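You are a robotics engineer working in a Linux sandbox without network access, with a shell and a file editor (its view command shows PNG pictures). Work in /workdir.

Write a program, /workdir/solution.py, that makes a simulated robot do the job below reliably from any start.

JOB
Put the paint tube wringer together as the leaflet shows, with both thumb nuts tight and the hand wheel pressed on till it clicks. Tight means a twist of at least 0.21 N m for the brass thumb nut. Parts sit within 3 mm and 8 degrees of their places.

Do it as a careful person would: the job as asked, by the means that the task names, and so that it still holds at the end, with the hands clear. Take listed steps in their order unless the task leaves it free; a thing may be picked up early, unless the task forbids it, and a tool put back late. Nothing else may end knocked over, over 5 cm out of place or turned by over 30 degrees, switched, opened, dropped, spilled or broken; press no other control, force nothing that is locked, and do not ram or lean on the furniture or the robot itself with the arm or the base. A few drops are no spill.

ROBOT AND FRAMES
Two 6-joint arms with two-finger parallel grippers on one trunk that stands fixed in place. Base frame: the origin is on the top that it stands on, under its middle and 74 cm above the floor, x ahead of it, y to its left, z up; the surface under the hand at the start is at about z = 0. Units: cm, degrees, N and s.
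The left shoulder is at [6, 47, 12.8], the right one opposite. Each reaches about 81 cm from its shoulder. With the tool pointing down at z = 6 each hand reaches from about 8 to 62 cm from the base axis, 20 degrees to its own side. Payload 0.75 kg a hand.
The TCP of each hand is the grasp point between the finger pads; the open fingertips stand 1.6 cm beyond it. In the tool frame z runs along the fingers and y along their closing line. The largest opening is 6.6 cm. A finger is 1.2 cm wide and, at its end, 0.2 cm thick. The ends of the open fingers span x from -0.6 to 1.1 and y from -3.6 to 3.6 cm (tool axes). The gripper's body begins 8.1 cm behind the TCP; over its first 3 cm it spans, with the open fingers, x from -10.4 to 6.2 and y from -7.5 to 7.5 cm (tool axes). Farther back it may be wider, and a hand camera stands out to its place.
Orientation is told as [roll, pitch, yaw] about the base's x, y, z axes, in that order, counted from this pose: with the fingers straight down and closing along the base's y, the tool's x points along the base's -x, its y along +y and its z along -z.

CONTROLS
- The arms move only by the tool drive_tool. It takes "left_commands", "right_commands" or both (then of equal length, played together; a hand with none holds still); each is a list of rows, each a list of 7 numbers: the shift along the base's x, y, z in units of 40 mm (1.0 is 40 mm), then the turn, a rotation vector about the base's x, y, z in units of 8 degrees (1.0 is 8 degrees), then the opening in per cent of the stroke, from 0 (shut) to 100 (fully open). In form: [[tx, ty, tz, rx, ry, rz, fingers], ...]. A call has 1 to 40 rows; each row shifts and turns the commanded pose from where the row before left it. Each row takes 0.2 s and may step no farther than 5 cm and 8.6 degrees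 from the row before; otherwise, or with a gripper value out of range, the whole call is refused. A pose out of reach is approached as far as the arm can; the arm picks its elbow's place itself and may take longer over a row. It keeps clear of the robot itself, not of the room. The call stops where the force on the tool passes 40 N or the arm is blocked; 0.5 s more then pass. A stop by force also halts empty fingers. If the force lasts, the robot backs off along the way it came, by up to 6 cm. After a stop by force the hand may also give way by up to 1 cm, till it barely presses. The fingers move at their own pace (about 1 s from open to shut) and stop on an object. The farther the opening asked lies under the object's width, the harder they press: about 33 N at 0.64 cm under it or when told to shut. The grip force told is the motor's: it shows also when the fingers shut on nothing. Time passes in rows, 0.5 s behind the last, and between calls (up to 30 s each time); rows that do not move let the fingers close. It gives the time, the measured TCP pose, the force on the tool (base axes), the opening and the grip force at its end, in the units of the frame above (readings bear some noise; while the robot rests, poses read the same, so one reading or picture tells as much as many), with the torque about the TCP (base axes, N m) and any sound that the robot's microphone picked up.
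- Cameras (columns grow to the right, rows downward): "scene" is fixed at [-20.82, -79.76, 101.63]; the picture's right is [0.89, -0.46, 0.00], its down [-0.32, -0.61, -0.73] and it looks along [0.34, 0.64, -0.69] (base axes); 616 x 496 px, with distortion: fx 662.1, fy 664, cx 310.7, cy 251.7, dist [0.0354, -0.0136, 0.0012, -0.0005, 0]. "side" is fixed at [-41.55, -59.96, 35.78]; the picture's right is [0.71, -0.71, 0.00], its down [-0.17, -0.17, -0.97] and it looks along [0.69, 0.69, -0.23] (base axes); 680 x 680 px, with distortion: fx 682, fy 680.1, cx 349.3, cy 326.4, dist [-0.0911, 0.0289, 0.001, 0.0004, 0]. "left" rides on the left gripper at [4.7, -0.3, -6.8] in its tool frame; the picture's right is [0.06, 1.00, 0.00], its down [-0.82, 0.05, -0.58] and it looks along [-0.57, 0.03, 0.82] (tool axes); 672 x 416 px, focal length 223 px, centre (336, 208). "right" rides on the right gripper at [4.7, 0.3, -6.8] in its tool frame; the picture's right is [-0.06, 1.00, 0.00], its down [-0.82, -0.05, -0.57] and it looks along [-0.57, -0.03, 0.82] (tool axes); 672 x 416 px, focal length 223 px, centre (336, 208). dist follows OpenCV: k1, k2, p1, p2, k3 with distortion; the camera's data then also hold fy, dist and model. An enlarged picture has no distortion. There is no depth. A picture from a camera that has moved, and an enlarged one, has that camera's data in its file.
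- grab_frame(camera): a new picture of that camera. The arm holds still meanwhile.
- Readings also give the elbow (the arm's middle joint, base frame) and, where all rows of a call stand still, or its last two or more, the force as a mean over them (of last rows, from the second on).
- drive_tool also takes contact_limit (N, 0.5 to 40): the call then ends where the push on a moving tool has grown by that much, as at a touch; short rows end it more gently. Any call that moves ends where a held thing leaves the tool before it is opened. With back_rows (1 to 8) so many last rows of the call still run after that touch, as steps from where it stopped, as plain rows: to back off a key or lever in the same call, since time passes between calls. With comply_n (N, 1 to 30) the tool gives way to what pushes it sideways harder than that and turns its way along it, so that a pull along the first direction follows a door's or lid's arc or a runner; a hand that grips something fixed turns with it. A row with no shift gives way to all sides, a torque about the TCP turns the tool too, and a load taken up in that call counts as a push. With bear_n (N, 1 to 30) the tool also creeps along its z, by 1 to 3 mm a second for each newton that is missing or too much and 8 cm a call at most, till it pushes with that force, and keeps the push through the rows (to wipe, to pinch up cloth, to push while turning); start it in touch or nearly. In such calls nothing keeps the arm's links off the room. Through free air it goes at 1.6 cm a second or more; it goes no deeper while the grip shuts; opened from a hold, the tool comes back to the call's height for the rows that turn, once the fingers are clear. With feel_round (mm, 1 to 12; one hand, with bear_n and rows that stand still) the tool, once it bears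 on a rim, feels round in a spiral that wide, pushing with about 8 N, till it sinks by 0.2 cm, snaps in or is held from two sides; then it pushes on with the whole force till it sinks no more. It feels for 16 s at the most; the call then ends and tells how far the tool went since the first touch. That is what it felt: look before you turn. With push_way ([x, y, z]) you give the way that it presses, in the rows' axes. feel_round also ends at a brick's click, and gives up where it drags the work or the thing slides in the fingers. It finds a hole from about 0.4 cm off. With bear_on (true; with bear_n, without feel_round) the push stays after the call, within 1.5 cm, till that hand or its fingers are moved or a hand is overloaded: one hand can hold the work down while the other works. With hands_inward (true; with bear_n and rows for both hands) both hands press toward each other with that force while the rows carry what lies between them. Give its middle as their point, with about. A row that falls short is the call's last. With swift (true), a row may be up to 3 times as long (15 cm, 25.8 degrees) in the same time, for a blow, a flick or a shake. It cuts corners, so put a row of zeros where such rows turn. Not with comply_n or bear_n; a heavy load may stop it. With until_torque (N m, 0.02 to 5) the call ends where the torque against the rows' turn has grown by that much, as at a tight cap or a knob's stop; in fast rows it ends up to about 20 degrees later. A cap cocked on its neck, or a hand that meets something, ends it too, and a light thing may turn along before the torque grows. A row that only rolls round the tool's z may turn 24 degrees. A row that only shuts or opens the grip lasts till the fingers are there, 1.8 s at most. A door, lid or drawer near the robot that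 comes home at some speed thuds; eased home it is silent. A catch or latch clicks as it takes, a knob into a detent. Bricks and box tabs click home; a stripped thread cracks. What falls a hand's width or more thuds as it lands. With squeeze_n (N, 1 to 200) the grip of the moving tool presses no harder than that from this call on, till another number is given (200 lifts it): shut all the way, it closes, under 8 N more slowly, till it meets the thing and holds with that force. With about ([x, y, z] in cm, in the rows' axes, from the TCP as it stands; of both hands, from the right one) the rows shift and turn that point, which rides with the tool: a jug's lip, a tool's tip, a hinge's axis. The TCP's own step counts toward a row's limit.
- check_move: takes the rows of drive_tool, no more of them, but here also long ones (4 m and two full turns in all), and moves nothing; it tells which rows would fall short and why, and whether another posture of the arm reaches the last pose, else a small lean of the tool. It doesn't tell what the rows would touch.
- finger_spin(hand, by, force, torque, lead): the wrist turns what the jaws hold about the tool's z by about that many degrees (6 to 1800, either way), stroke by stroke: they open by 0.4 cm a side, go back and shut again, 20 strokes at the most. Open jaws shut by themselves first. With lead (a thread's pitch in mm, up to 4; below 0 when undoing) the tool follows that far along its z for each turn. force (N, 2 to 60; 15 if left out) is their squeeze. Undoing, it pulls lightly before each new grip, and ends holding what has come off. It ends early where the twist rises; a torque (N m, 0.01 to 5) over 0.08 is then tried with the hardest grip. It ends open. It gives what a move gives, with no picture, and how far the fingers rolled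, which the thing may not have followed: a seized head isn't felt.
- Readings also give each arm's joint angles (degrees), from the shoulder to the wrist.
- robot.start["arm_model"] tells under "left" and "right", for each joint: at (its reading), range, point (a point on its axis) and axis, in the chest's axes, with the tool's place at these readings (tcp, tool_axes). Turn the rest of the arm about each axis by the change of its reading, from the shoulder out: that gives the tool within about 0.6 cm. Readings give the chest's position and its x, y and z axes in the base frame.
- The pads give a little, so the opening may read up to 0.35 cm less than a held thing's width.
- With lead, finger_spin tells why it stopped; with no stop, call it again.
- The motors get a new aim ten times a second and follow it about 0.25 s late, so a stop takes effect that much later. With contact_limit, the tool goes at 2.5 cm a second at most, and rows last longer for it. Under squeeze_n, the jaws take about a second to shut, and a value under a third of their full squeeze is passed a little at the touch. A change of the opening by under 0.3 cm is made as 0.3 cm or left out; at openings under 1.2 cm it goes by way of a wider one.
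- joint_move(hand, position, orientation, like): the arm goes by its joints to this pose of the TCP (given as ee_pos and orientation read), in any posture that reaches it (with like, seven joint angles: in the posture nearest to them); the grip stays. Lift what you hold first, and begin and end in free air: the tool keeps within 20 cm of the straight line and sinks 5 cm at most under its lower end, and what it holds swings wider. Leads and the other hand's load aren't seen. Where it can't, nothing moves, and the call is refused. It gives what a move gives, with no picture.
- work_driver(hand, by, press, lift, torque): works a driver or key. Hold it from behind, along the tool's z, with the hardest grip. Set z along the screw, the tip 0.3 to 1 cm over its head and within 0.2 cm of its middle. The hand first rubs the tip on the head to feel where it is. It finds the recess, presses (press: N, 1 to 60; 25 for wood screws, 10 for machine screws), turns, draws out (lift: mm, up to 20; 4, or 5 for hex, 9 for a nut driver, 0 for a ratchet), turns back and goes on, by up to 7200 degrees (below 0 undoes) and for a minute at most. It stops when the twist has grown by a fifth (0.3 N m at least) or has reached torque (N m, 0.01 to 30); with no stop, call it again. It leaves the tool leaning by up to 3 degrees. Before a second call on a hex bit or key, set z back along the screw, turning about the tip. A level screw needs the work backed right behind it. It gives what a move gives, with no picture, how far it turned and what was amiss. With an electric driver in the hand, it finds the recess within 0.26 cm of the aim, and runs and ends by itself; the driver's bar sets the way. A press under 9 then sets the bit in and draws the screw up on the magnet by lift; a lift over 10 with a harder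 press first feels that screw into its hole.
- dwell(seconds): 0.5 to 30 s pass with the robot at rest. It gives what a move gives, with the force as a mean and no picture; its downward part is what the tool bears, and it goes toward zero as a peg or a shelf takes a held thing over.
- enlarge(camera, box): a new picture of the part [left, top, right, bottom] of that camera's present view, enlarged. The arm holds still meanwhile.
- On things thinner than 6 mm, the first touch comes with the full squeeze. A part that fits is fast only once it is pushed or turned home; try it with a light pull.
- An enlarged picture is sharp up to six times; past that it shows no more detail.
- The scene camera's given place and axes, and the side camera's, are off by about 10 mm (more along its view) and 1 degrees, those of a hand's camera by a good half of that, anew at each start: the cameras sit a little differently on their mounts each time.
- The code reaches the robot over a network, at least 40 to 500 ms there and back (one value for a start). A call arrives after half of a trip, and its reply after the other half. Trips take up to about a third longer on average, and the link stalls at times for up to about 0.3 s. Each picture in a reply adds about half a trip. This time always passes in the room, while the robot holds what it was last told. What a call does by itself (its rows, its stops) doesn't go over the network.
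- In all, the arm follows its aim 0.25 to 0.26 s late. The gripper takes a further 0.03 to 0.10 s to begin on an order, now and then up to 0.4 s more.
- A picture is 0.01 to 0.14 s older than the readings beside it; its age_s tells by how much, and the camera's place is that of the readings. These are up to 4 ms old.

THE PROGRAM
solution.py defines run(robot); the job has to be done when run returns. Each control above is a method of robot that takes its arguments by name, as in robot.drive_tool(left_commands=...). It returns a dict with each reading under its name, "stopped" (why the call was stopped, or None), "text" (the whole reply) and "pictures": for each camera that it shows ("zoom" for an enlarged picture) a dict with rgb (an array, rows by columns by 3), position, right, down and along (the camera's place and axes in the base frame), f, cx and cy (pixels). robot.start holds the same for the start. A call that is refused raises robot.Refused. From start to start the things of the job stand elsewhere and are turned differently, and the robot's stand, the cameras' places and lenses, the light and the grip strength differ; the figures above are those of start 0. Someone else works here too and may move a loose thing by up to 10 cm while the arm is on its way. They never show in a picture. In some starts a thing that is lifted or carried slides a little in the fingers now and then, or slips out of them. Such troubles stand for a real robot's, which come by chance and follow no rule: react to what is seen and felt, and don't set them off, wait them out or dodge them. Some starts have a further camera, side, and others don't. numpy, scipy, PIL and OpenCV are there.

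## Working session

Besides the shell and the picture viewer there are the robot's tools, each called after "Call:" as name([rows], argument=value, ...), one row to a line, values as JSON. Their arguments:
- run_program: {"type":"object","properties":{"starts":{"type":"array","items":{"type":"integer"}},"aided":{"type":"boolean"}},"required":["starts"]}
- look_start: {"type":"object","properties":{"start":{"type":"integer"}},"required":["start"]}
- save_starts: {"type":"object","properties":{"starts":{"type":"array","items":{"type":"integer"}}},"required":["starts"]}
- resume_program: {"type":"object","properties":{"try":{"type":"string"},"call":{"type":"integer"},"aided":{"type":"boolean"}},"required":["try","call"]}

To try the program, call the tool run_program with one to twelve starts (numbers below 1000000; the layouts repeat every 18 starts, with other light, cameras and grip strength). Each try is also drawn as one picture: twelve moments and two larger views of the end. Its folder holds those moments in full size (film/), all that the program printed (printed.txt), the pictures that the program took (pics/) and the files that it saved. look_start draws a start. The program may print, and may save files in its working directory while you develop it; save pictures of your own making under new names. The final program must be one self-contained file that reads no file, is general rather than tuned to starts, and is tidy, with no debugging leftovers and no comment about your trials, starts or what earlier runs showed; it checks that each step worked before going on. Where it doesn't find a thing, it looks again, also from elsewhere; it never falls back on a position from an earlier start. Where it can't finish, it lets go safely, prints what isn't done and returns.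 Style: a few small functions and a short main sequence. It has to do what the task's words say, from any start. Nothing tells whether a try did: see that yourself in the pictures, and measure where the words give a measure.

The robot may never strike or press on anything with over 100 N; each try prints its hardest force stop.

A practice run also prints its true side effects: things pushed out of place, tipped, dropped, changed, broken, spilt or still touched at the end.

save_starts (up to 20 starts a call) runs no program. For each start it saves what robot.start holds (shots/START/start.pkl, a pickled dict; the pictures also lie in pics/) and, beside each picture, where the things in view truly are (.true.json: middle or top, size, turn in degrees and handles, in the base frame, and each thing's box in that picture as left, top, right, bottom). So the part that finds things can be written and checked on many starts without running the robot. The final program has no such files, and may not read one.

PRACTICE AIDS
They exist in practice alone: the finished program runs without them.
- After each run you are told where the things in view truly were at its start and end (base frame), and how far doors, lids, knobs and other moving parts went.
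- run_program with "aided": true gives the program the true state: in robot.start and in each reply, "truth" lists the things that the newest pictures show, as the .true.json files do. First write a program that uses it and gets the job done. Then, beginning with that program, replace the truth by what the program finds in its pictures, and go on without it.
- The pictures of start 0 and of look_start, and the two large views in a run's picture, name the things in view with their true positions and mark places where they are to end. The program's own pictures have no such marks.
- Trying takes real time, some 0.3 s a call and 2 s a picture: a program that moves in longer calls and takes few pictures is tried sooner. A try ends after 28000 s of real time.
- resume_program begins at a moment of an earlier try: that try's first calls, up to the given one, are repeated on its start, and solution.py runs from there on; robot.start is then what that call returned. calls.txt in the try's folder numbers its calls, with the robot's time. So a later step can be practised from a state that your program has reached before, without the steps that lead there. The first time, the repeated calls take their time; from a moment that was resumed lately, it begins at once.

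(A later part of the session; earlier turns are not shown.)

```bash
cd /workdir && cat src/e_cal.py src/f_see.py
```

```text
# ---------------------------------------------------------------- the bench

@functools.cache
def hand_points(opening):
    """Points over the hand's skin in the tool's axes, and how much room each should have."""
    def skin(x, y, z, step):
        return box(*[np.linspace(a, b, int((b - a) / step) + 2) for a, b in (x, y, z)])
    depth = np.array([0, 0.4, 0.9, 1.6, 2.4, 3.4, 4.6, 6, 7.5])
    sections = [box(np.array([-1, 0, 1]) * min(0.6 + 0.32 * d, 2.6), s * (opening / 2 + np.array([0.08 * d, 0.2 + 0.44 * d])), (FINGERTIP - d,))
                for d in depth for s in (1, -1)]
    body = np.vstack([skin((-2.6, 2.6), (-7.5, 7.5), (-10.3, -7.6), 1.5), skin((3, 6.2), (-1, 1), (-8.6, -6.7), 1.5),
                      skin((-11, -4), (-2.6, 2.6), (-13.7, -9.6), 2), skin((-3.5, 3.5), (-3.5, 3.5), (-23, -11), 4)])
    return np.vstack(sections + [body]), np.r_[np.repeat(0.25 + 0.12 * depth, 12), np.full(len(body), 2.0)]


class Bench:
    """The robot's hands and what is known of the things before them."""

    def __init__(self, robot):
        self.hands = {'left': Hand(robot, 'left', 1), 'right': Hand(robot, 'right', -1)}
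        self.parts, self.frame, self.leaflet = leaflet_steps(), None, None
        self.looks = 0  # wide looks over the table since a part was last taken

    def known(self, but=None):
        return [(p, self.frame @ p.place if p.fitted else p.pose) for p in self.parts if p is not but and (p.fitted or p.pose is not None)]

    def cover(self, but=None):
        return [(p.kind.shape, T) for p, T in self.known(but)] + [(FRAME, self.frame), (LEAFLET, self.leaflet)]

    def floor(self, point):
        """The height of the flat top under a point."""
        x, y, _ = apply(inv(self.frame), point)
        return BASE_TOP if abs(x) < 6.4 and abs(y) < 7.5 else BOARD_TOP if abs(x - 4) < 12 and abs(y) < 31 else 0.0

    def lying(self, kind, point, R):
        return pose([point[0], point[1], self.floor(point) + kind.height(R)], R)

    def sunk(self, part, T):
        """How deep a part at pose T would reach into the table, the board or the frame's base."""
        into, half = self.obstacles(part)
        return -distances(apply(T, part.kind.shape.corners), (into[:3], half[:3])).min()

    def obstacles(self, but=None):
        """Boxes, as the poses of their middles and half their sizes. The table, the board and the frame's base come first."""
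        F = self.frame
        boxes = [(pose(-5 * Z), (200, 200, 5)), (F @ pose([4, 0, BOARD_TOP - 5]), (12, 31, 5)),
                 (F, (6.5, 7.5, BASE_TOP)), (F @ pose([DOWEL_X, 0, 0]), (0.4, 2, 3.4)), (F @ pose([10, -24, 0]), (0.6, 0.6, 2.6)),
                 *[(F @ pose([SLOT_X, y, 0]), (2.2, 0.6, STUD_TOP)) for y in (-POST_Y, POST_Y)],
                 (self.leaflet @ pose([-4.6, 0, 13.2], turn(Y, 20)), (0.5, 21.5, 14.5)),
                 *[(pose(R=turn(Z, a)), (4.9, 2.9, 5.5)) for a in (0, 60, 120)], (pose([-1, 0, 0]), (4, 3.3, 40)),
                 *[(pose(hand.shoulder), (8, 8, 13)) for hand in self.hands.values()],
                 *[(T, abs(p.kind.shape.corners).max(0)) for p, T in self.known(but)]]
        return np.array([inv(T) for T, _ in boxes]), np.array([half for _, half in boxes])


def distances(points, obstacles):
    """How far each point is from the nearest of the obstacles."""
    into, half = obstacles
    outside = abs(points @ into[:, :3, :3].transpose(0, 2, 1) + into[:, None, :3, 3]) - half[:, None]
    return (np.linalg.norm(outside.clip(0), axis=2) + outside.max(2).clip(max=0)).min(0)


# ---------------------------------------------------------------- getting to know the robot

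def station(hand, y=32, x=26):
    return pose([x, y * hand.side, 31], downward(-90 * hand.side))


def find_fingers(view, shape, tool):
    """The pose at which the dark fingers really show, given the pose at which they should."""
    image, fits = np.log(view.smooth(1.4).mean(2)), []
    shifts = np.mgrid[-90:91:2, -90:91:2].reshape(2, -1).T
    for stretch in np.arange(-0.3, 0.3, 0.012):
        T = pose(stretch * (tool[:3, 3] - view.eye)) @ tool
        index = shown(view, shape, T)
        index = index[shape.facing(apply(inv(T), view.eye))[1][index] & (shape.points[index, 2] > 0.2)]
        uv, across, _ = trace(view, shape, T, index)
        outward = view.project(apply(T, (shape.points + 0.01 * (shape.n1 + shape.n2))[index])) - uv
        across *= 3 * np.sign((outward * across).sum(1, keepdims=True))
        score = (sample(image, uv + across + shifts[:, None]) - sample(image, uv - across + shifts[:, None])).clip(-0.3, 0.3).mean(1)
        depth = (T[:3, 3] - view.eye) @ view.camera[:3, 2] + 1
        T = pose(view.camera[:3, :2] @ shifts[score.argmax()] * depth / view.f) @ T
        fits.append(fit(view, shape, T, leeway(1, 0.4), (10, 6, 4, 3), tool))
    return best(fits)


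def learn_mount(hand):
    """Sees where the camera sits, by the fingers in its picture."""
    for y, least in ((32, 0.74), (24, 0.7), (38, 0.6)):
        hand.travel(station(hand, y))
        view = hand.look(apply(hand.tool, Z), 4.2)
        view.cover = []
        agrees, T = find_fingers(view, fingers_shape(round(hand.width, 2)), hand.tool)
        if agrees > least:
            hand.mount = inv(T) @ view.camera
            return
    raise Mishap(f'the {hand.name} camera does not show the fingers clearly')


def find_frame(bench):
    hand = bench.hands['left']
    for y in (32, 18, 4, 40):
        hand.travel(station(hand, y))
        view = hand.look(apply(hand.tool, [-20, 0, 31]), 22)
        guesses = [pose([x, y - d, 0], R) for x in range(12, 45, 8) for d in range(4, 45, 8) for R in spins(Z, 36)]
        agrees, T = search(view, FRAME, guesses, leeway((5.5, 5.5, 1.5), (3, 3, 8)), keep=10)
        if agrees > 0.5:
            bench.frame = pose([*T[:2, 3], 0], onto(T[:3, 2], Z) @ T[:3, :3])
            return
    raise Mishap('the frame is not to be seen')


def learn_joints(bench, sightings):
    """Finds the joints' offsets and the frame's pose from (hand, its joints, its tool's pose in the frame's axes)."""
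    def take(v):
        bench.frame = pose([v[0], v[1], 0], about(2, v[2]))
        bench.hands['left'].offsets, bench.hands['right'].offsets = v[3:9], v[9:]
        misses = [twist(inv(hand.at(q)) @ bench.frame @ T) / np.repeat([0.1, 0.004], 3) for hand, q, T in sightings]
        return np.concatenate([*misses, v[3:] / 0.03])
    take(least_squares(take, np.r_[bench.frame[:2, 3], rotvec(bench.frame[:3, :3])[2], np.zeros(12)], loss='soft_l1', f_scale=2).x)


def calibrate(bench):
    """Looks at the frame from several sides with each hand, and so learns how the joints' readings are off."""
    for hand in bench.hands.values():
        learn_mount(hand)
    find_frame(bench)
    sightings = []
    for hand, yaws in zip(bench.hands.values(), [(-90, -10, 60, -150, -50, 25), (90, 20, 140, 55, 115)]):
        seen = len(sightings)
        for yaw in yaws:
            aside = turn(Z, yaw) @ [-3, 0, 0] if hand.side > 0 else [-4, -11, 0]
            hand.travel(pose(bench.frame[:3, 3] + aside + [0, 0, CRUISE], downward(yaw)))
            view = hand.look(apply(bench.frame, 3 * Z), 12)
            guesses = [bench.frame @ pose(z * Z, turn(Z, a)) for a in range(-8, 9, 4) for z in (-1.5, 0, 1.5)]
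            agrees, T = search(view, FRAME, guesses, leeway((4, 4, 1.5), 4))
            if agrees > 0.62:
                sightings.append((hand, hand.q, inv(T) @ hand.tool))
                learn_joints(bench, sightings)
            if len(sightings) - seen == (4 if hand.side > 0 else 3):
                break
        if len(sightings) - seen < 2:
            raise Mishap(f'the {hand.name} camera does not show the frame clearly')
        hand.travel(station(hand))


def find_leaflet(bench):
    """Finds the leaflet's easel, to keep clear of it. Unseen, it is taken to stand right behind the board."""
    hand = bench.hands['right']
    for y in (-6, -14):
        hand.travel(pose([22, y, 24], downward()))
        view = hand.look(apply(hand.tool, Z), 99)
        guesses = [bench.frame @ pose([x, d, 0], turn(Z, a)) for x in range(26, 39, 3) for d in range(-18, 13, 5) for a in range(-12, 13, 4)]
        agrees, bench.leaflet = search(view, LEAFLET, guesses, leeway((2.5, 3, 0.3), (0.5, 0.5, 3)))
        if agrees > 0.45:
            return
    bench.leaflet = bench.frame @ pose([27, -5, 0])


# ---------------------------------------------------------------- finding the parts

FLAT, LEANING = leeway((1, 1, 0.35), (1.5, 1.5, 10)), leeway((1, 1, 0.4), 14)


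def widened(doubt, distance):
    return doubt + np.diag([distance ** 2, distance ** 2, 0, 0, 0, 0])


def ways_to_lie(bench, kind, points, lies):
    return [pose(lift * Z) @ bench.lying(kind, p, R) for R in kind.headings(lies) for p in points for lift in {0, kind.cradle}]


def could_lie(bench, view, part, T):
    """Whether what shows at T could be the part, and is not inside something else."""
    into, half = bench.obstacles(part)
    return distances(T[None, :3, 3], (into[2:], half[2:]))[0] > 0.3 and bench.sunk(part, T) < 0.9 and part.looks_right(view, T)


def spots(bench, view, part, lies):
    """Places where a wide view seems to show the part, the likeliest first."""
    kind, bare = part.kind, copy.copy(view)
    bare.cover = []
    grid = np.vstack([box(range(1, 56, 7), range(-42, 43, 7), (1,)), apply(bench.frame, box((-3.5, 3.5), (-4, 4), (1,)))])
    ranked, _ = rank(bare, kind.shape, ways_to_lie(bench, kind, grid[bare.shows(grid)], lies), widened(FLAT, 4))
    chosen, allowed = [], functools.partial(could_lie, bench, view, part)
    for _, T in ranked[:300]:
        if len(chosen) < 8 and all(np.linalg.norm(T[:3, 3] - C[:3, 3]) > 2 for C in chosen) and allowed(T):
            chosen.append(T)
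    near = box((0, -0.5, 0.5), (0, -0.5, 0.5), (0,))
    fits = [search(view, kind.shape, [pose(shift) @ T for shift in near], FLAT, 3, allowed) for T in chosen]
    return [T[:3, 3] for agrees, T in sorted(fits, key=lambda r: -r[0]) if agrees > 0.35][:3]


def inspect(bench, hand, part, spot, reach=1.2, least=0.46):
    """Looks closely at a spot. If the part lies there, however it may be turned, its pose is noted."""
    kind, before = part.kind, [] if part.pose is None else [part.pose]
    view = hand.look(spot, kind.shape.radius + reach, bench.cover(part))
    allowed = functools.partial(could_lie, bench, view, part)
    agrees = 0.0
    for lies, doubt, margin in ((kind.rests, FLAT, 0), (kind.rests[:1] + kind.leans, LEANING, 0.03)):
        guesses = [ways_to_lie(bench, kind, [spot], [lie]) for lie in lies] + [before] * len(before)
        found = best(search(view, kind.shape, poses, widened(doubt, reach), 4, allowed) for poses in guesses)
        if found[0] > agrees + margin:
            agrees, part.pose = found
        if agrees > 0.75:
            break
    if agrees < least + kind.plain:
        part.pose = None
    return part.pose is not None


def survey(bench, parts):
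    """Looks over the table, from more and more places, till these parts are found."""
    left, right = bench.hands.values()
    first = [(left, 32, 26), (right, 14, 26), (right, 30, 30), (left, 14, 22)]
    again = [(hand, y, x) for y, x in ((22, 38), (20, 18), (6, 30), (36, 22)) for hand in (right, left)]
    for _ in first + again:
        missing = sorted((part for part in parts if part.pose is None), key=lambda part: -part.kind.shape.radius)
        if not missing:
            return
        n, bench.looks = bench.looks, bench.looks + 1
        hand, y, x = (first + again)[n % len(first + again)]
        visit(bench, hand, station(hand, y, x))
        view = hand.look(apply(hand.tool, [-6, 0, 31]), 18)
        for part in missing:
            view.cover[1:] = bench.cover(part)
            lies = part.kind.rests[:1 if n < len(first) else None] + part.kind.leans[:1]
            any(inspect(bench, hand, part, spot, least=0.58 - 0.008 * min(n, 12)) for spot in spots(bench, view, part, lies))


def see_held(bench, hand):
    """Sees how the part sits in the fingers, and gives how far that is from where it was thought to be."""
    kind, tool, before = hand.part.kind, hand.tool, hand.held
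    view = hand.look(apply(tool, before[:3, 3]), kind.shape.radius + 0.6, bench.cover())
    doubt = leeway((0.5, 0.15, 0.5), (2, 8, 2 if kind.axis is None else 6), tool[:3, :3])
    for sizes in ([0], [0, -1, 1], [0, -1, 1, -2, 2, -3, 3]):
        guesses = [tool @ pose(before[:3, 3] + [0, 0, 0.3 * z], turn(Y, 10 * a) @ before[:3, :3]) for z in sizes for a in sizes]
        agrees, T = search(view, kind.shape, guesses, doubt * (1 + max(sizes)))
        if agrees > 0.58:
            break
    if agrees < 0.4:
        raise Mishap('it does not show in the fingers')
    hand.held = inv(tool) @ T
    return np.linalg.norm(apply(hand.held, kind.keys) - apply(before, kind.keys), axis=1).max()


def see_frame(bench, hand):
    """Sees where the frame stands from this hand, with the plate on it or without."""
    cover = [(p.kind.shape, T) for p, T in bench.known() if not (p.fitted and p.kind is PLATE)]
    cover += [(hand.part.kind.shape, hand.load)] if hand.part else []
    for radius, shifts, yaws, doubt in ((9 if hand.side > 0 else 13, [0], (0, -4, 4), leeway((0.8, 0.8, 0.3), (1, 1, 3))),
                                        (20, (0, -6, 6), range(-30, 31, 5), leeway((4, 4, 0.3), (1, 1, 4)))):
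        view = hand.look(apply(bench.frame, [SLOT_X, 0, 6]), radius, cover)
        guesses = [bench.frame @ pose(shift, turn(Z, yaw)) for shift in box(shifts, shifts, [0]) for yaw in yaws]
        agrees, T = best(search(view, shape, guesses, doubt) for shape in (FRAME, BRIDGED_FRAME))
        if agrees > 0.48:
            bench.frame = T
            return
    raise Mishap('the frame does not show where it stood')
```

```bash
cd /workdir && cat src/g_pick.py
```

```text
# ---------------------------------------------------------------- picking up and setting down

GAP, STANDOFF = 0.5, 6.5  # room beside each finger, and how far back the hand looks before it takes something
STEEPEST = 52  # how far a hand may lean


def visit(bench, hand, T):
    """Takes a hand to T, once the other is out of the way."""
    for other in bench.hands.values():
        if other is not hand and other.tool[1, 3] * other.side < 26:
            other.travel(station(other))
    hand.travel(T)


def strain(hand, T, opening, obstacles, fingers=True):
    """How awkward it is for the hand to stand at T; infinite where it can't."""
    tilt = between(T[:3, 2], -Z)
    if tilt > STEEPEST or not hand.reaches(T):
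        return np.inf
    points, wanted = hand_points(opening)
    room = (distances(apply(T, points), obstacles) / wanted)[(wanted > 1.5) | fingers].min()
    q = hand.solve(T)
    return np.inf if room < 0.3 else tilt / 30 + (q[5] / 2.5) ** 2 + (q[2] < 0.6) + 4 * max(0, 1 - room)


def fitting_strain(bench, hand, part, grip):
    if hand.name != part.hand or not grip.final:
        return np.inf
    T = bench.frame @ part.place @ grip.pose
    return strain(hand, T, grip.width + GAP, bench.obstacles(part), fingers=False) if hand.reaches(backed(T, -2)) else np.inf


def ways_to_take(bench, part, T):
    """Each way to take the part lying at T, the best first: (cost, whether it can be fitted so, hand, grip, the part's pose for it)."""
    obstacles, ways = bench.obstacles(part), []
    for hand, grip in itertools.product(bench.hands.values(), part.kind.grips):
        later = None
        for P in [T @ pose(R=S) for S in part.kind.twins]:
            now = strain(hand, P @ grip.pose, min(grip.width + 2 * GAP, WIDEST), obstacles)
            if now < np.inf:
                later = later or fitting_strain(bench, hand, part, grip)
                ways.append((now + grip.cost + min(later, 20) + 8 * max(0, part.tried(P @ grip.pose) - 1), later < np.inf, hand, grip, P))
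    return sorted(ways, key=lambda way: way[0])


def free_spots(bench, part):
    """Flat places with room round them, the best for passing from hand to hand first."""
    into, half = bench.obstacles(part)
    grid, ring = box(range(8, 45, 2), range(-30, 25, 2), (0,)), lathe([(0, part.kind.shape.radius + 1)], sides=12)
    grid = np.array([p + Z * bench.floor(p) for p in grid if len({bench.floor(p + r) for r in ring}) == 1])
    room = distances(grid + Z, (into[2:], half[2:])) - part.kind.shape.radius
    far = np.max([np.linalg.norm(grid - hand.shoulder, axis=1) for hand in bench.hands.values()], axis=0)
    order = np.argsort(far.clip(55) - 1.5 * room.clip(max=5))
    return grid[order[room[order] > min(1.5, room.max() - 0.5)]]


def ways_to_leave(kind, grip):
    """The ways of lying that a part in this grip can be left in, and how it has to lean for each. A small one rights itself."""
    for rest in kind.rests:
        down = rest @ grip.pose[:3, 2]
        spare = np.clip(between(down, -Z) - 36, 0, 24) * (kind.shape.radius < 3 and rest is kind.rests[0])
        leaning = turn(unit(np.cross(down, -Z) + 1e-12), spare) @ rest
        lowest = (apply(grip.pose, hand_points(grip.width)[0]) @ leaning[2]).min() + kind.height(leaning)
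        if between(down, -Z) - spare < STEEPEST and lowest > 0.07:
            yield rest, leaning


def leads_on(bench, part, T):
    """Whether the part, lying at T, could be taken and fitted, or at least be turned more upright."""
    return any(cost < 6 or any(rest[2, 2] > T[2, 2] + 0.5 for rest, _ in ways_to_leave(part.kind, grip))
               for cost, _, _, grip, _ in ways_to_take(bench, part, T))


def place_to_leave(bench, hand, part, grip, rest, leaning):
    """Where a part in this grip can be let go, leaning so, to lie as rest and be taken from there to good purpose."""
    kind, obstacles = part.kind, bench.obstacles(part)
    for spot in free_spots(bench, part)[:40:3]:
        options = [(strain(hand, bench.lying(kind, spot, H @ leaning) @ grip.pose, min(grip.width + 2 * GAP, WIDEST), obstacles), H) for H in spins(Z, 12)]
        for cost, H in sorted(options, key=lambda option: option[0])[:8]:
            if cost < np.inf and leads_on(bench, part, bench.lying(kind, spot, H @ rest)):
                return bench.lying(kind, spot, H @ leaning)
    return None


def plan(bench, part):
    """The hand and grip to take the part with, the part's pose for that grip, and where to set it down (None if it can be fitted).
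    There may be no such plan."""
    ways = ways_to_take(bench, part, pose(max(bench.sunk(part, part.pose), 0) * Z) @ part.pose)
    if ways and ways[0][1]:
        return *ways[0][2:], None
    distinct = {(hand, id(grip)): (hand, grip, P) for _, _, hand, grip, P in reversed(ways)}
    moves = [(hand, grip, P, *lie) for _, _, hand, grip, P in ways if distinct[hand, id(grip)][2] is P for lie in ways_to_leave(part.kind, grip)]
    for rest in part.kind.rests:
        for hand, grip, P, _, leaning in [move for move in moves if move[3] is rest][:6]:
            T = place_to_leave(bench, hand, part, grip, rest, leaning)
            if T is not None:
                return hand, grip, P, T
    return None


def way_to_rake(bench, part):
    """The hand, the tool's pose behind the part or on top of it, and the stroke that draws the part into the open."""
    into, half = obstacles = bench.obstacles(part)
    middle, points, options = part.pose[:3, 3], apply(part.pose, part.kind.shape.points), []
    for way in np.array(spins(Z, 12)) @ X:
        room = [min(3, distances(points + d * way, (into[2:], half[2:])).min()) for d in range(5)]
        far = max(58, min(np.linalg.norm(middle + 4 * way - hand.shoulder) for hand in bench.hands.values()))
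        gain = 2 * np.mean(room) + 8 * min(0, min(room) - room[0]) + 5 * bool(ways_to_take(bench, part, pose(4 * way) @ part.pose)) - far
        line = points[abs((points - middle) @ np.cross(Z, way)) < 0.6]
        behind = ((middle - line) @ way).max() + 0.8
        for back, height, extra in ((behind, bench.floor(middle - behind * way), 0), (0, line[:, 2].max(), 5)):
            tip = np.r_[(middle - back * way)[:2], height + 0.6]
            for hand, H, pitch in itertools.product(bench.hands.values(), spins(Z, 12), (0, -35, 35)):
                T, stroke = backed(pose(tip, H @ downward(pitch=pitch)), FINGERTIP), (4 + 1.5 * bool(back)) * way
                cost = sum(strain(hand, pose(t * stroke) @ T, 0, obstacles) for t in (0, 1))
                again = sum(np.linalg.norm((T - P)[:3, 3]) < 1 for P in part.tries)
                options.append((cost + extra + 4 * again - gain, hand, T, stroke))
    cost, *way = min(options, key=lambda option: option[0])
    if cost == np.inf:
        part.pose = None
        raise Mishap('no hand can get at it')
    return way


def rake(bench, part):
    """Draws a part that can't be taken as it lies into the open, with the shut fingers bearing lightly on what is under them."""
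    for _ in range(2):
        seen, (hand, T, stroke) = part.pose, way_to_rake(bench, part)
        hand.opening = 0
        visit(bench, hand, backed(T, STANDOFF))
        if not inspect(bench, hand, part, seen[:3, 3]):  # the fingers may hide it
            break
        if plan(bench, part):
            return
    part.tries += (T,)
    hand.move(T, pace=1.2)
    hand.bear(-Z, 4, 3)
    hand.drive([hand.solve(pose(t * stroke) @ hand.tool) + hand.slack for t in np.arange(1, 41) / 40], bear_n=3, push_way=[0, 0, -1])
    hand.sense()
    hand.move(backed(hand.tool, STANDOFF), pace=2)
    hand.set_fingers(WIDEST)
    inspect(bench, hand, part, seen[:3, 3] + 0.7 * stroke, 4)


def approach(bench, part):
    """Brings a hand over the part, looking for it again till it lies where the plan has it."""
    for _ in range(8):
        survey(bench, [part])
        if part.pose is None:
            raise Mishap('it is not to be seen')
        way = plan(bench, part)
        if way is None:
            rake(bench, part)
            continue
        hand, grip, P, later = way
        hand.opening = min(grip.width + 2 * GAP, WIDEST)
        part.tries += (P @ grip.pose,)
        visit(bench, hand, backed(P @ grip.pose, STANDOFF))
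        spot = part.pose[:3, 3]
        if inspect(bench, hand, part, spot) or inspect(bench, hand, part, spot, 4):
            seen = pose(part.pose[:3, 3], part.kind.align(P[:3, :3], part.pose[:3, :3]))
            change = twist(inv(P) @ seen)
            if np.linalg.norm(change[:3]) < 1.5 and np.linalg.norm(change[3:]) < 0.15:
                return hand, grip, seen, later
    raise Mishap('it keeps lying elsewhere')


def grasp(bench, hand, part, grip, P):
    """Comes down over the part, which lies at pose P, and shuts the fingers on it."""
    kind, T = part.kind, P @ grip.pose
    clear = FINGERTIP - apply(inv(grip.pose), kind.shape.corners)[:, 2].min() + 0.5
    hand.move(backed(T, clear), pace=2)
    view = hand.look(P[:3, 3], kind.shape.radius + 1, bench.cover(part))
    agrees, seen = search(view, kind.shape, [P], leeway((0.4, 0.4, 0.15), 1.5))
    if agrees < 0.4:
        raise Mishap('it has moved')
    T = pose(seen[:3, 3] - P[:3, 3]) @ T
    if np.linalg.norm((inv(T) @ hand.tool)[:2, 3]) > 0.2:
        hand.nudge([Z], apply(T, [Z]), T[:3, 2], 0.12)
    hand.move(T, pace=1.2)
    hand.set_fingers(0)
    hand.held, part.pose = inv(hand.tool) @ pose(seen[:3, 3], P[:3, :3]), None
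    hand.held[1, 3] = inv(grip.pose)[1, 3]
    if not -0.5 < hand.width - grip.width < 0.4:
        part.pose = seen
        raise Mishap('the fingers did not close on it')
    hand.part, hand.grip, part.tries, bench.looks = part, grip, (), 0


def set_down(bench, hand, P):
    """Leaves the held part at pose P."""
    part = hand.part
    R = P[:3, :3] @ hand.grip.pose[:3, :3]
    hand.travel(pose(3 * Z) @ P @ hand.grip.pose)
    see_held(bench, hand)
    T = bench.lying(part.kind, P[:3, 3], R @ hand.held[:3, :3]) @ inv(hand.held)
    hand.move(pose(0.05 * Z) @ T, pace=1.2)
    part.pose = hand.tool @ hand.held
    hand.let_go(min(hand.width + 2 * GAP, WIDEST))
    hand.move(backed(hand.tool, STANDOFF), pace=2)
    inspect(bench, hand, part, part.pose[:3, 3])


def fetch(bench, part):
    """Gets the part into the hand that fits it, in a grip that suits its place."""
    for _ in range(5):
        hand, grip, P, later = approach(bench, part)
        grasp(bench, hand, part, grip, P)
        hand.move(pose(4 * Z) @ hand.tool, pace=2)
        see_held(bench, hand)
        if later is None:
            return
        set_down(bench, hand, later)
    raise Mishap('it could not be brought into a fitting grip')
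```

```bash
cd /workdir && cat src/c_shapes.py
```

```text
# ---------------------------------------------------------------- the wringer's shapes (cm)

BOARD_TOP, BASE_TOP, SLOT_FLOOR, POST_TOP, STUD_TOP = 0.6, 2.0, 5.2, 10.5, 12.3
SLOT_X, POST_Y, STUD_X, DOWEL_X = 1.95, 4.5, 1.5, -3.45


def frame_shape(*more):
    """Its origin lies on the table, under the middle of its base."""
    rounding = [(0.38 * (1 - np.cos(a)), BASE_TOP - 0.38 * (1 - np.sin(a))) for a in np.radians(np.arange(0, 91, 22.5))] + [(0, BOARD_TOP)]
    bodies = [np.vstack([box((i - 6.42, 6.42 - i), (i - 7.51, 7.51 - i), (z - 1e-4,)) for i, z in rounding])]
    for s in (1, -1):
        y = s * POST_Y
        bodies.append(box((SLOT_X - 0.645, SLOT_X + 0.645), (y - 0.495, y + 0.495), (BASE_TOP, SLOT_FLOOR)))
        for e in (1, -1):
            bodies.append(np.vstack([box(SLOT_X + e * np.array([0.645, 2.19]), (y - 0.495, y + 0.495), (BASE_TOP, POST_TOP - 0.23)),
                                     box(SLOT_X + e * np.array([0.83, 2.19]), (y - 0.41, y + 0.41), (POST_TOP,))]))
        bodies.append(lathe([(POST_TOP, 0.29), (STUD_TOP - 0.13, 0.29), (STUD_TOP - 0.01, 0.2)], (SLOT_X - s * STUD_X, y), 24))
        bodies.append(lathe([(BASE_TOP, 0.39), (3.07, 0.39), (3.38, 0.28)], (DOWEL_X, s * 1.6), 24))
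    shape = Shape([*bodies, *more], 0.15)
    shape.keep(shape.points[:, 2] > BASE_TOP - 0.39)
    return shape


@functools.cache
def fingers_shape(width):
    """Both fingers at this opening, in the tool's axes. Only their ends have edges that are worth comparing."""
    def section(s, x, y, z):
        return box(x, s * (width / 2 + np.array(y)), (z,))
    ends = [np.vstack([section(s, (-0.145, 0.855), (0, 0.144), 1.6), section(s, (-1.8, 1.76), (0.46, 2.21), -3)]) for s in (1, -1)]
    roots = [np.vstack([section(s, (-1.5, 1.7), (0.35, 1.9), -2), section(s, (-2.6, 3), (0.2, 4), -6.5)]) for s in (1, -1)]
    shape = Shape(ends, 0.1, plain=roots)
    shape.keep(shape.points[:, 2] > -1.6)
    return shape


def block_shape():
    """The flanges run along x."""
    body = np.vstack([box((-0.6, 0.6), (-0.565, 0.565), (-0.6, 0.6)), box((-0.5, 0.5), (-0.565, 0.565), (-0.7, 0.7))])
    flange = np.vstack([box((-1.05, 1.05), (0.565,), (-0.35, 0.35)), box((-1.05, 1.05), (0.645, 0.875), (-0.43, 0.43))])
    return Shape([body, flange, -flange], 0.05)


def nut_shape():
    bodies = [lathe([(-0.7, 0.99), (-0.3, 0.99)]), lathe([(-0.3, 1.32), (-0.2, 1.385), (0.6, 1.385), (0.7, 1.33)])]
    return Shape(bodies, 0.06, holes=[((0, 0, 0.7), 0.32, 1), ((0, 0, -0.7), 0.41, -1)])


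def wheel_shape():
    bodies, a = [lathe([(-1.5, 1.0), (0.2, 1.0)])], np.radians(np.r_[-15:16:5, 165:196:5])
    for b in a + np.arange(6)[:, None] * np.pi / 6:
        r = 2.32 + 0.074 * np.cos(12 * a)
        bodies.append(np.vstack([np.c_[(r - i) * np.cos(b), (r - i) * np.sin(b), 0 * b + z] for z, i in ((0.1, 0.19), (0.3, 0), (1.3, 0), (1.5, 0.19))]))
    return Shape(bodies, 0.08)


def roller_shape(stub):
    """It lies along y, the stub toward -y."""
    bodies = [lathe([(-3.3, 1.08), (-3.21, 1.24), (3.21, 1.24), (3.3, 1.08)]), lathe([(-3.9, 0.78), (3.9, 0.78)]), lathe([(-5.6, 0.6), (5.6, 0.6)])]
    bodies += stub * [lathe([(5.6, 0.39), (7.15, 0.39), (7.28, 0.3)])]
    return Shape([b @ turn(X, 90).T for b in bodies], 0.1)


def plate_shape():
    return Shape([box((-2.3, 2.3), (-5.7, 5.7), (-0.4, 0.4))], 0.1, holes=[((-s * STUD_X, s * POST_Y, 0.4 * u), 0.375, u) for s in (1, -1) for u in (1, -1)])


def bed_shape():
    return Shape([box((-1.7, 1.7), (-2.8, 2.8), (-2.4, 2.4))], 0.1, holes=[((0, y, -2.4), 0.45, -1) for y in (-1.6, 1.6)])


def leaflet_shape():
    """The printed face of the easel; its origin lies on the table, under the ridge."""
    return Shape([np.vstack([box((-9.65, -9.5), (-21, 21), (0,)), box((0, 0.15), (-21, 21), (26.5,))])], 0.5)


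FRAME, LEAFLET = frame_shape(), leaflet_shape()
BRIDGED_FRAME = frame_shape(plate_shape().corners + [SLOT_X, 0, POST_TOP + 0.4])


# ---------------------------------------------------------------- the parts

FINGERTIP, WIDEST = 1.6, 6.6
Grip = collections.namedtuple('Grip', 'pose width cost final')


def grips(across, width, depths, leans, final=(), middle=0 * Z):
    """Tool poses in a part's axes. The fingers close across one axis, lean about it, and reach some depth past the middle.
    With the final leans, the best first, the part can be fitted."""
    found = []
    for y, lean, depth in itertools.product((across, -across), leans, depths):
        z = turn(across, lean) @ -Z
        cost = depths.index(depth) + (abs(lean - final[0]) / 15 if lean in final else 0)
        found.append(Grip(pose(middle + (depth - FINGERTIP) * z, np.c_[np.cross(y, z), y, z]), width, cost, lean in final))
    return found


def spins(axis, count):
    return [turn(axis, 360 * k / count) for k in range(count)]


@dataclasses.dataclass(eq=False)
class Kind:
    shape: Shape
    twins: list  # turns that leave it looking the same
    rests: list  # how it can lie on a flat top, the right way up first
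    leans: list  # how else it may be found lying
    grips: list
    keys: list  # its points that first meet the frame
    entry: float  # how far short of its place they meet it
    play: float  # how closely they have to be lined up
    axis: np.ndarray = None  # set if its turn about this axis doesn't matter
    loose: float = 0.0  # how far short of its place it stays till it is screwed or pressed home
    cradle: float = 0.0  # how far its cradles hold it off the board
    plain: float = 0.0  # how much better a picture has to agree with it, as any corner looks somewhat like it

    def height(self, R):
        return -(self.shape.corners @ R[2]).min()

    def headings(self, lies):
        """The given ways of lying at all headings that look different."""
        found = []
        for R in [H @ L for L in lies for H in spins(Z, 48 if self.shape.radius > 4 else 24)]:
            if not found or np.einsum('fij,tij->ft', found, R @ np.array(self.twins)).max() < 2.999:
                found.append(R)
        return found

    def align(self, R, to):
        """Orientation R, turned as little as will make the part look as it does at orientation to."""
        to = max((to @ S for S in self.twins), key=lambda W: (W * R).sum())
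        return to if self.axis is None else onto(R @ self.axis, to @ self.axis) @ R


UPRIGHT, ROUND, HALF = np.eye(3), range(-165, 181, 15), range(-75, 91, 15)
FLIPS = [UPRIGHT, turn(Z, 180), turn(X, 180), turn(Y, 180)]
ROLLER = dict(rests=[UPRIGHT], leans=[], grips=grips(X, 2.48, [0.9, 0.6], range(-30, 31, 10), (0, -10, 10)),
              keys=[(0, -POST_Y, -0.6), (0, POST_Y, -0.6)], play=0.1, axis=Y, cradle=0.55)
BRASS_ROLLER = Kind(roller_shape(True), [UPRIGHT], entry=5.3, **ROLLER)
STEEL_ROLLER = Kind(roller_shape(False), spins(Z, 2), entry=2.7, **ROLLER)
BLOCK = dict(shape=block_shape(), twins=FLIPS, rests=[UPRIGHT, turn(X, 90), turn(Y, 90)], leans=[turn(X, 28), turn(Y, 28)],
             grips=grips(Y, 1.75, [0.4, 0.15], HALF, (0, -15, 15, -30, 30)) + grips(X, 2.1, [0.4, 0.15], HALF),
             keys=[(-1, 0, -0.7), (1, 0, -0.7)], play=0.1)
SPACER_BLOCK, PRESSURE_BLOCK = Kind(entry=4.1, **BLOCK), Kind(entry=1.5, **BLOCK)
PLATE = Kind(plate_shape(), spins(Z, 2), [UPRIGHT, turn(X, 90), turn(X, 180)], [turn(Y, a) for a in (25, 50, 70, 110, 130, 155)] + [turn(X, 20), turn(X, 160)],
             grips(X, 4.6, [0.9, 0.4, 0.1], ROUND, (0, -15, 15)) + grips(X, 4.6, [-0.2], range(-135, 136, 90)),
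             keys=[(-STUD_X, POST_Y, -0.4), (STUD_X, -POST_Y, -0.4)], entry=1.8, play=0.05, cradle=0.8, plain=0.08)
NUT = Kind(nut_shape(), spins(Z, 24), [UPRIGHT, turn(X, 90), turn(X, 180)], [turn(X, 20), turn(X, 52)],
           grips(X, 2.77, [0.55, 0.3], ROUND, (0,), 0.2 * Z) + grips(X, 2.77, [0.55], (-135, 135), (), -0.25 * Z),
           keys=[(0, 0, -0.7)], entry=1.0, play=0.035, axis=Z, loose=0.45)
BED = Kind(bed_shape(), spins(Z, 2), [UPRIGHT, turn(X, 90), turn(Y, 90), turn(X, 180)], [turn(axis, a) for axis in (X, Y) for a in (25, 65, 115, 155)],
           grips(Y, 5.6, [0], [-15], (-15,), 0.9 * Z) + grips(Y, 5.6, [0, -0.7], ROUND) + grips(X, 3.4, [0, -0.7], ROUND),
           keys=[(0, -1.6, -2.4), (0, 1.6, -2.4)], entry=1.4, play=0.05, plain=0.17)
WHEEL = Kind(wheel_shape(), spins(Z, 12), [UPRIGHT, turn(X, 90) @ turn(Z, -15), turn(X, 180)],
             [turn(X, tilt) @ turn(Z, roll) for tilt, roll in ((53, 0), (53, 15), (90, -5), (90, 5))],
             [g._replace(pose=pose(R=turn(Z, 15)) @ g.pose) for g in
              grips(X, 4.7, [0.5], ROUND, (-45,), 0.8 * Z) + grips(X, 4.7, [0.6], (-135, 135), (), 0.45 * Z)],
             keys=[(0, 0, -1.5)], entry=1.6, play=0.04, axis=Z, loose=0.45)


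@dataclasses.dataclass(eq=False)
class Part:
    name: str
    kind: Kind
    place: np.ndarray  # where it belongs, in the frame's axes
    tint: tuple = ((0.9, 0.85), (1.6, 9))  # the least and the most of red over green, and of green over blue
    hand: str = 'left'  # which hand fits it
    pose: np.ndarray = None  # where it was last seen lying
    fitted: bool = False  # it has been seen in its place
    fast: bool = False  # it has been drawn tight, or has clicked
    tries: tuple = ()  # the tool poses from which it has been approached since it was last taken

    @property
    def done(self):
        return self.fitted and (self.fast or not self.kind.loose)

    def tried(self, T):
        """How often it has been approached in vain with the tool near pose T."""
        return sum(np.linalg.norm((T - P)[:3, 3]) < 2 and (T[:3, :3] * P[:3, :3]).sum() > 2.85 for P in self.tries)

    def looks_right(self, view, T):
        """Whether most of the part would be in view at T, and its colour shows there."""
        points = apply(T, 0.7 * self.kind.shape.points[::5])
        seen = view.shows(points)
        if seen.mean() < 0.55:
            return False
        colour = sample(view.tone, view.project(points[seen])[None])[0].mean(0)
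        return (colour[:2] / colour[1:] > self.tint[0]).all() and (colour[:2] / colour[1:] < self.tint[1]).all()


def leaflet_steps():
    """The parts in the leaflet's order."""
    def in_slot(height, y=0.0):
        return pose([SLOT_X, y, SLOT_FLOOR + height])
    sides = (-POST_Y, POST_Y)
    return [Part('brass roller', BRASS_ROLLER, in_slot(0.6), ((0.9, 1.11), (1.6, 9))),
            *[Part('white spacer block', SPACER_BLOCK, in_slot(1.9, y), ((0.9, 0.85), (1.22, 9))) for y in sides],
            Part('steel roller', STEEL_ROLLER, in_slot(3.2), ((0.9, 0.85), (1.22, 1.11))),
            *[Part('red pressure block', PRESSURE_BLOCK, in_slot(4.5, y), ((1.22, 0.85), (9, 9))) for y in sides],
            Part('bridge plate', PLATE, pose([SLOT_X, 0, POST_TOP + 0.4])),
            *[Part('thumb nut', NUT, pose([SLOT_X - np.sign(y) * STUD_X, y, POST_TOP + 1.5])) for y in sides],
            Part('tube bed', BED, pose([DOWEL_X, 0, BASE_TOP + 2.4])),
            Part('hand wheel', WHEEL, in_slot(0.6, -7.2) @ pose(R=turn(X, 90) @ turn(Z, -15)), hand='right')]
```

```bash
cd /workdir && cat src/a_geo.py src/b_pic.py
```

```text
import collections
import copy
import dataclasses
import functools
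import itertools

import cv2
import numpy as np
from scipy.optimize import least_squares
from scipy.spatial import ConvexHull
from scipy.spatial.transform import Rotation

X, Y, Z = np.eye(3)


# ---------------------------------------------------------------- poses

def unit(v):
    return v / np.linalg.norm(v, axis=-1, keepdims=True)


def turn(axis, degrees):
    return Rotation.from_rotvec(np.radians(degrees) * np.asarray(axis, float)).as_matrix()


def rotvec(R):
    return Rotation.from_matrix(R).as_rotvec()


def pose(p=(0, 0, 0), R=np.eye(3)):
    T = np.eye(4)
    T[:3, :3], T[:3, 3] = R, p
    return T


def inv(T):
    return pose(-T[:3, :3].T @ T[:3, 3], T[:3, :3].T)


def apply(T, points):
    return np.asarray(points, float) @ T[:3, :3].T + T[:3, 3]


def twist(T):
    """A pose as six numbers: shift and rotation vector."""
    return np.r_[T[:3, 3], rotvec(T[:3, :3])]


def untwist(v):
    return pose(v[:3], Rotation.from_rotvec(v[3:]).as_matrix())


def between(a, b):
    """The angle between two directions, in degrees."""
    return np.degrees(np.arctan2(np.linalg.norm(np.cross(a, b)), a @ b))


def onto(a, b):
    """The least turn that takes direction a to direction b."""
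    return turn(unit(np.cross(a, b) + 1e-12), between(a, b))


# ---------------------------------------------------------------- shapes

def box(x, y, z):
    return np.array([(a, b, c) for a in x for b in y for c in z], float)


def lathe(rings, at=(0, 0), sides=40):
    """Corners of a convex round body about z, from (height, radius) pairs."""
    a = np.arange(sides) * 2 * np.pi / sides
    return np.vstack([np.c_[at[0] + r * np.cos(a), at[1] + r * np.sin(a), np.full(sides, z)] for z, r in rings])


class Shape:
    """A union of convex bodies, with points along its edges to compare with pictures."""

    def __init__(self, bodies, spacing, holes=(), plain=()):
        hulls = [ConvexHull(b) for b in [*bodies, *plain]]
        self.corners = np.vstack([h.points[h.vertices] for h in hulls])
        self.radius = np.linalg.norm(np.ptp(self.corners, axis=0)) / 2
        self.planes = [np.unique(h.equations.round(6), axis=0) for h in hulls]
        rows = [self.edge_points(h, spacing) for h in hulls[:len(bodies)]]
        rows = np.vstack(rows) if rows else np.zeros((0, 12))
        rows = rows[self.stands_out(rows)]
        for centre, radius, up in holes:
            a = np.linspace(0, 2 * np.pi, int(24 * radius / spacing) + 16, endpoint=False)
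            out = np.c_[np.cos(a), np.sin(a), 0 * a]
            rows = np.vstack([rows, np.c_[centre + radius * out, np.cross(Z, out), np.tile(np.r_[0, 0, up, 0, 0, up], (len(a), 1))]])
        self.rows = rows
        self.keep(slice(None))

    def keep(self, which):
        self.points, self.along, self.n1, self.n2 = np.split(self.rows[which], 4, axis=1)
        bend = (self.n1 * self.n2).sum(1)
        self.sharp = (bend < 0.915) | (bend > 0.999999)

    @staticmethod
    def edge_points(hull, spacing):
        rows, normals = [], hull.equations[:, :3]
        for i, (corners, beside) in enumerate(zip(hull.simplices, hull.neighbors)):
            for k, j in enumerate(beside):
                if j > i and normals[i] @ normals[j] < 0.9999:
                    a, b = hull.points[np.delete(corners, k)]
                    n = int(np.linalg.norm(b - a) / spacing + (0.618 * len(rows)) % 1) or int(len(rows) % 2 == 0)
                    t = (np.arange(n)[:, None] + 0.5) / max(n, 1)
                    rows.append(np.c_[a + t * (b - a), np.tile(np.r_[unit(b - a), normals[i], normals[j]], (n, 1))])
        return np.vstack(rows)

    def stands_out(self, rows):
        """Tells the edges of the union from those that are buried or lie flush with another body."""
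        p, along, n1, n2 = np.split(rows, 4, axis=1)
        filled = 0
        for a in (np.arange(16) + 0.5) * np.pi / 8:
            filled = filled + self.inside(p + 0.01 * (np.cos(a) * n1 + np.sin(a) * np.cross(along, n1)))
        covered = self.inside(p + 0.01 * unit(n1 + n2))
        return (filled < 16) & ((filled < 8) | (filled > 9) | (~covered & ((n1 * n2).sum(1) > 0.9)))

    def inside(self, points, margin=0.0):
        hit = np.zeros(len(points), bool)
        for planes in self.planes:
            hit |= (points @ planes[:, :3].T + planes[:, 3]).max(1) < margin
        return hit

    def hides(self, eye, points, margin=-0.015):
        """Which of the points this shape hides from the eye (all in its own axes)."""
        hidden = np.zeros(len(points), bool)
        for planes in self.planes:
            start = planes[:, :3] @ eye + planes[:, 3] - margin
            rate = (points - eye) @ planes[:, :3].T
            t = -start / np.where(abs(rate) < 1e-9, 1e-9, rate)
            hidden |= np.where(rate < 0, t, 0).max(1) < np.where(rate >= 0, t, 1).min(1).clip(max=1)
        return hidden

    def facing(self, eye):
        """Edge points that show from the eye if nothing is in the way, and which of them are outline."""
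        a, b = ((eye - self.points) * self.n1).sum(1) > 0, ((eye - self.points) * self.n2).sum(1) > 0
        return (a != b) | (a & b & self.sharp), a != b


# ---------------------------------------------------------------- pictures

class View:
    """One picture, the pose of its camera, and the (shape, pose) of things that may be in the way."""

    def __init__(self, picture, camera, cover=()):
        self.rgb, self.camera, self.eye, self.cover = np.ascontiguousarray(picture['rgb']), camera, camera[:3, 3], list(cover)
        self.f, self.centre = picture['f'], np.array([picture['cx'], picture['cy']]) - 0.5
        self.size = np.array(self.rgb.shape[1::-1])
        self.tone = np.sqrt(self.rgb.astype(np.float32) / np.float32(max(np.percentile(self.rgb[::4, ::4], 90), 60)) + 0.01)
        self.blurred = {}

    def smooth(self, sigma):
        if sigma not in self.blurred:
            self.blurred[sigma] = cv2.GaussianBlur(self.tone, (0, 0), sigma)
        return self.blurred[sigma]

    def project(self, points):
        c = (points - self.eye) @ self.camera[:3, :3]
        return self.centre + self.f * c[..., :2] / np.maximum(c[..., 2:], 0.3)

    def ray(self, pixel):
        d = (np.asarray(pixel, float) - self.centre) / self.f
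        return unit(np.concatenate([d, np.ones_like(d[..., :1])], -1)) @ self.camera[:3, :3].T

    def shows(self, points):
        pixels = self.project(points)
        seen = ((pixels > 3) & (pixels < self.size - 4)).all(-1)
        for shape, T in self.cover:
            seen[seen] = ~shape.hides(apply(inv(T), self.eye), apply(inv(T), points[seen]))
        return seen


def sample(image, pixels):
    return cv2.remap(image, pixels.astype(np.float32), None, cv2.INTER_LINEAR, borderMode=cv2.BORDER_REPLICATE)


def shown(view, shape, T, most=1400):
    """Indices of the shape's edge points that the view would show at pose T."""
    eye = apply(inv(T), view.eye)
    index = np.flatnonzero(shape.facing(eye)[0])
    if len(index) > most:
        index = index[np.linspace(0, len(index) - 1, most).astype(int)]
    index = index[view.shows(apply(T, shape.points[index]))]
    return index[~shape.hides(eye, shape.points[index])]


def trace(view, shape, T, index):
    """Pixels of edge points, the directions across the edges, and how far each moves across per twist of the shape."""
    p, C = shape.points[index], inv(view.camera) @ T
    c, uv = apply(C, p), view.project(apply(T, p))
    across = unit(view.project(apply(T, p + 0.01 * shape.along[index])) - uv + 1e-12)[:, ::-1] * [-1, 1]
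    g = view.f / c[:, 2:] * np.c_[across, -(across * c[:, :2]).sum(1) / c[:, 2]] @ C[:3, :3]
    return uv, across, np.c_[g, np.cross(p, g)]


def steps_across(view, uv, across, reach):
    """Offsets along each point's cross line, and the strength of the colour step there (zero off the peaks)."""
    stride = max(1.0, reach / 12)
    s = np.arange(-int(reach / stride) - 2, int(reach / stride) + 3) * stride
    image, along = view.smooth(round(0.7 * stride, 1)), across[:, ::-1] * [-1, 1]
    profile = sum(sample(image, (uv + side * stride * along)[:, None] + s[:, None] * across[:, None]) for side in (-2, 0, 2))
    g = np.linalg.norm(profile[:, 2:] - profile[:, :-2], axis=2) / 3
    a, b, c = g[:, :-2], g[:, 1:-1], g[:, 2:]
    peak = (b > a) & (b >= c)
    offset = s[2:-2] + stride * 0.5 * (a - c) / np.minimum(a - 2 * b + c, -1e-9) * peak
    return offset, peak * b ** 2 / (b ** 2 + 0.05 ** 2)


def agreement(view, shape, T):
    """The share of the shape's edges that the picture bears out at pose T: in all, and in the direction where it is least."""
    index = shown(view, shape, T)
    if len(index) < 12:
        return 0.0
    uv, across, _ = trace(view, shape, T, index)
    offset, strength = steps_across(view, uv, across, 3)
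    met = (strength * np.exp(-0.5 * (offset / 1.2) ** 2)).max(1)
    least = np.linalg.eigvals(np.linalg.solve(across.T @ across + np.eye(2), (across.T * met) @ across)).real.min()
    return float(met.mean() + least) / 2


def leeway(shift, degrees, axes=np.eye(3)):
    """How far a pose may be off along and about the given axes, as a covariance in the base frame."""
    both = np.kron(np.eye(2), axes)
    return both @ np.diag(np.r_[np.ones(3) * shift, np.ones(3) * np.radians(degrees)] ** 2) @ both.T


def fit(view, shape, T, doubt, reaches=(16, 8, 4, 2.5), base=None):
    """Moves pose T till the shape's edges lie on the picture's, and gives the agreement and the pose.
    What the picture leaves open stays near base, within the doubt."""
    base = T if base is None else base
    both = np.kron(np.eye(2), base[:3, :3])
    hold = both.T @ np.linalg.inv(doubt) @ both
    for reach in reaches:
        index = shown(view, shape, T)
        if len(index) < 12:
            return 0.0, T
        uv, across, _ = trace(view, shape, T, index)
        offset, strength = steps_across(view, uv, across, reach)
        for sigma in reach * np.array([0.6, 0.5, 0.4, 0.3, 0.3]):
            now, _, J = trace(view, shape, T, index)
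            miss = offset - ((now - uv) * across).sum(1)[:, None]
            like = strength * np.exp(-0.5 * (miss / sigma) ** 2)
            share = 60 / len(index) / sigma ** 2 * like / (like.sum(1, keepdims=True) + 0.15)
            T = T @ untwist(np.linalg.solve((J.T * share.sum(1)) @ J + hold, J.T @ (share * miss).sum(1) - hold @ twist(inv(base) @ T)))
    return agreement(view, shape, T), T


def edge_maps(view, scale):
    """For eight directions, how strong an edge lies near each pixel of the picture shrunk by scale."""
    image = cv2.GaussianBlur(cv2.resize(view.tone, None, fx=1 / scale, fy=1 / scale, interpolation=cv2.INTER_AREA), (0, 0), 0.6)
    gx, gy = cv2.Sobel(image, -1, 1, 0) / 4, cv2.Sobel(image, -1, 0, 1) / 4
    xx, yy, xy = (gx * gx).sum(2), (gy * gy).sum(2), (gx * gy).sum(2)
    power, maps = xx + yy + 1e-9, []
    for a in np.arange(8) * np.pi / 8:
        aligned = (xx * np.cos(a) ** 2 + yy * np.sin(a) ** 2 + xy * np.sin(2 * a)) / power
        strength = (power / (power + 0.1 ** 2) * aligned ** 4).astype(np.float32)
        maps.append(cv2.GaussianBlur(cv2.dilate(strength, np.ones((2, 2))), (0, 0), 0.9))
    return np.array(maps)


def rank(view, shape, guesses, doubt):
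    """Slides each guessed pose over the picture as far as the doubt allows. Gives (score, pose), best first, and the grain in pixels."""
    per_cm = view.f / np.mean([np.linalg.norm(T[:3, 3] - view.eye) for T in guesses])
    scale = max(1.0, per_cm * (2 * shape.radius) ** 0.7 / 36)
    n = int(np.linalg.eigvalsh(doubt[:3, :3])[-1] ** 0.5 * per_cm / scale / 1.5) + 1
    shifts, pad = (np.mgrid[-n:n + 1, -n:n + 1].reshape(2, -1).T * 1.5).round().astype(int), 2 * n + 2
    maps, ranked = np.pad(edge_maps(view, scale), ((0, 0), (pad, pad), (pad, pad))), []
    for T in guesses:
        index = shown(view, shape, T, most=140)
        if len(index) >= 14:
            uv, across, _ = trace(view, shape, T, index)
            u, v = ((uv + 0.5) / scale + 0.5).astype(int).T + pad
            k = (np.arctan2(across[:, 1], across[:, 0]) * 8 / np.pi).round().astype(int) % 8
            score = maps.take(np.ravel_multi_index((k, v, u), maps.shape) + (shifts @ [1, maps.shape[2]])[:, None]).sum(1) / (len(index) + 10)
            middle = apply(T, shape.points[index].mean(0))
            J = (view.project(middle + 0.01 * np.eye(3)) - view.project(middle)).T / 0.01
            slide = doubt[:3, :3] @ J.T @ np.linalg.solve(J @ doubt[:3, :3] @ J.T, scale * shifts[score.argmax()])
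            ranked.append((score.max(), pose(slide) @ T))
    return sorted(ranked, key=lambda r: -r[0]), scale


def best(fits):
    return max(fits, key=lambda r: r[0])


def search(view, shape, guesses, doubt, keep=6, allowed=lambda T: True):
    """The agreement and the pose of the best fit that the guesses lead to. The first guess is also tried as it stands."""
    ranked, scale = rank(view, shape, guesses, doubt)
    starts = [guesses[0], *itertools.islice((T for _, T in ranked[:60] if allowed(T)), keep)]
    fits = [fit(view, shape, T, doubt, np.maximum(scale * np.array([4, 2.5, 1.5, 1, 0]), 2.5)) for T in starts]
    return best((agrees * allowed(T), T) for agrees, T in fits)
```

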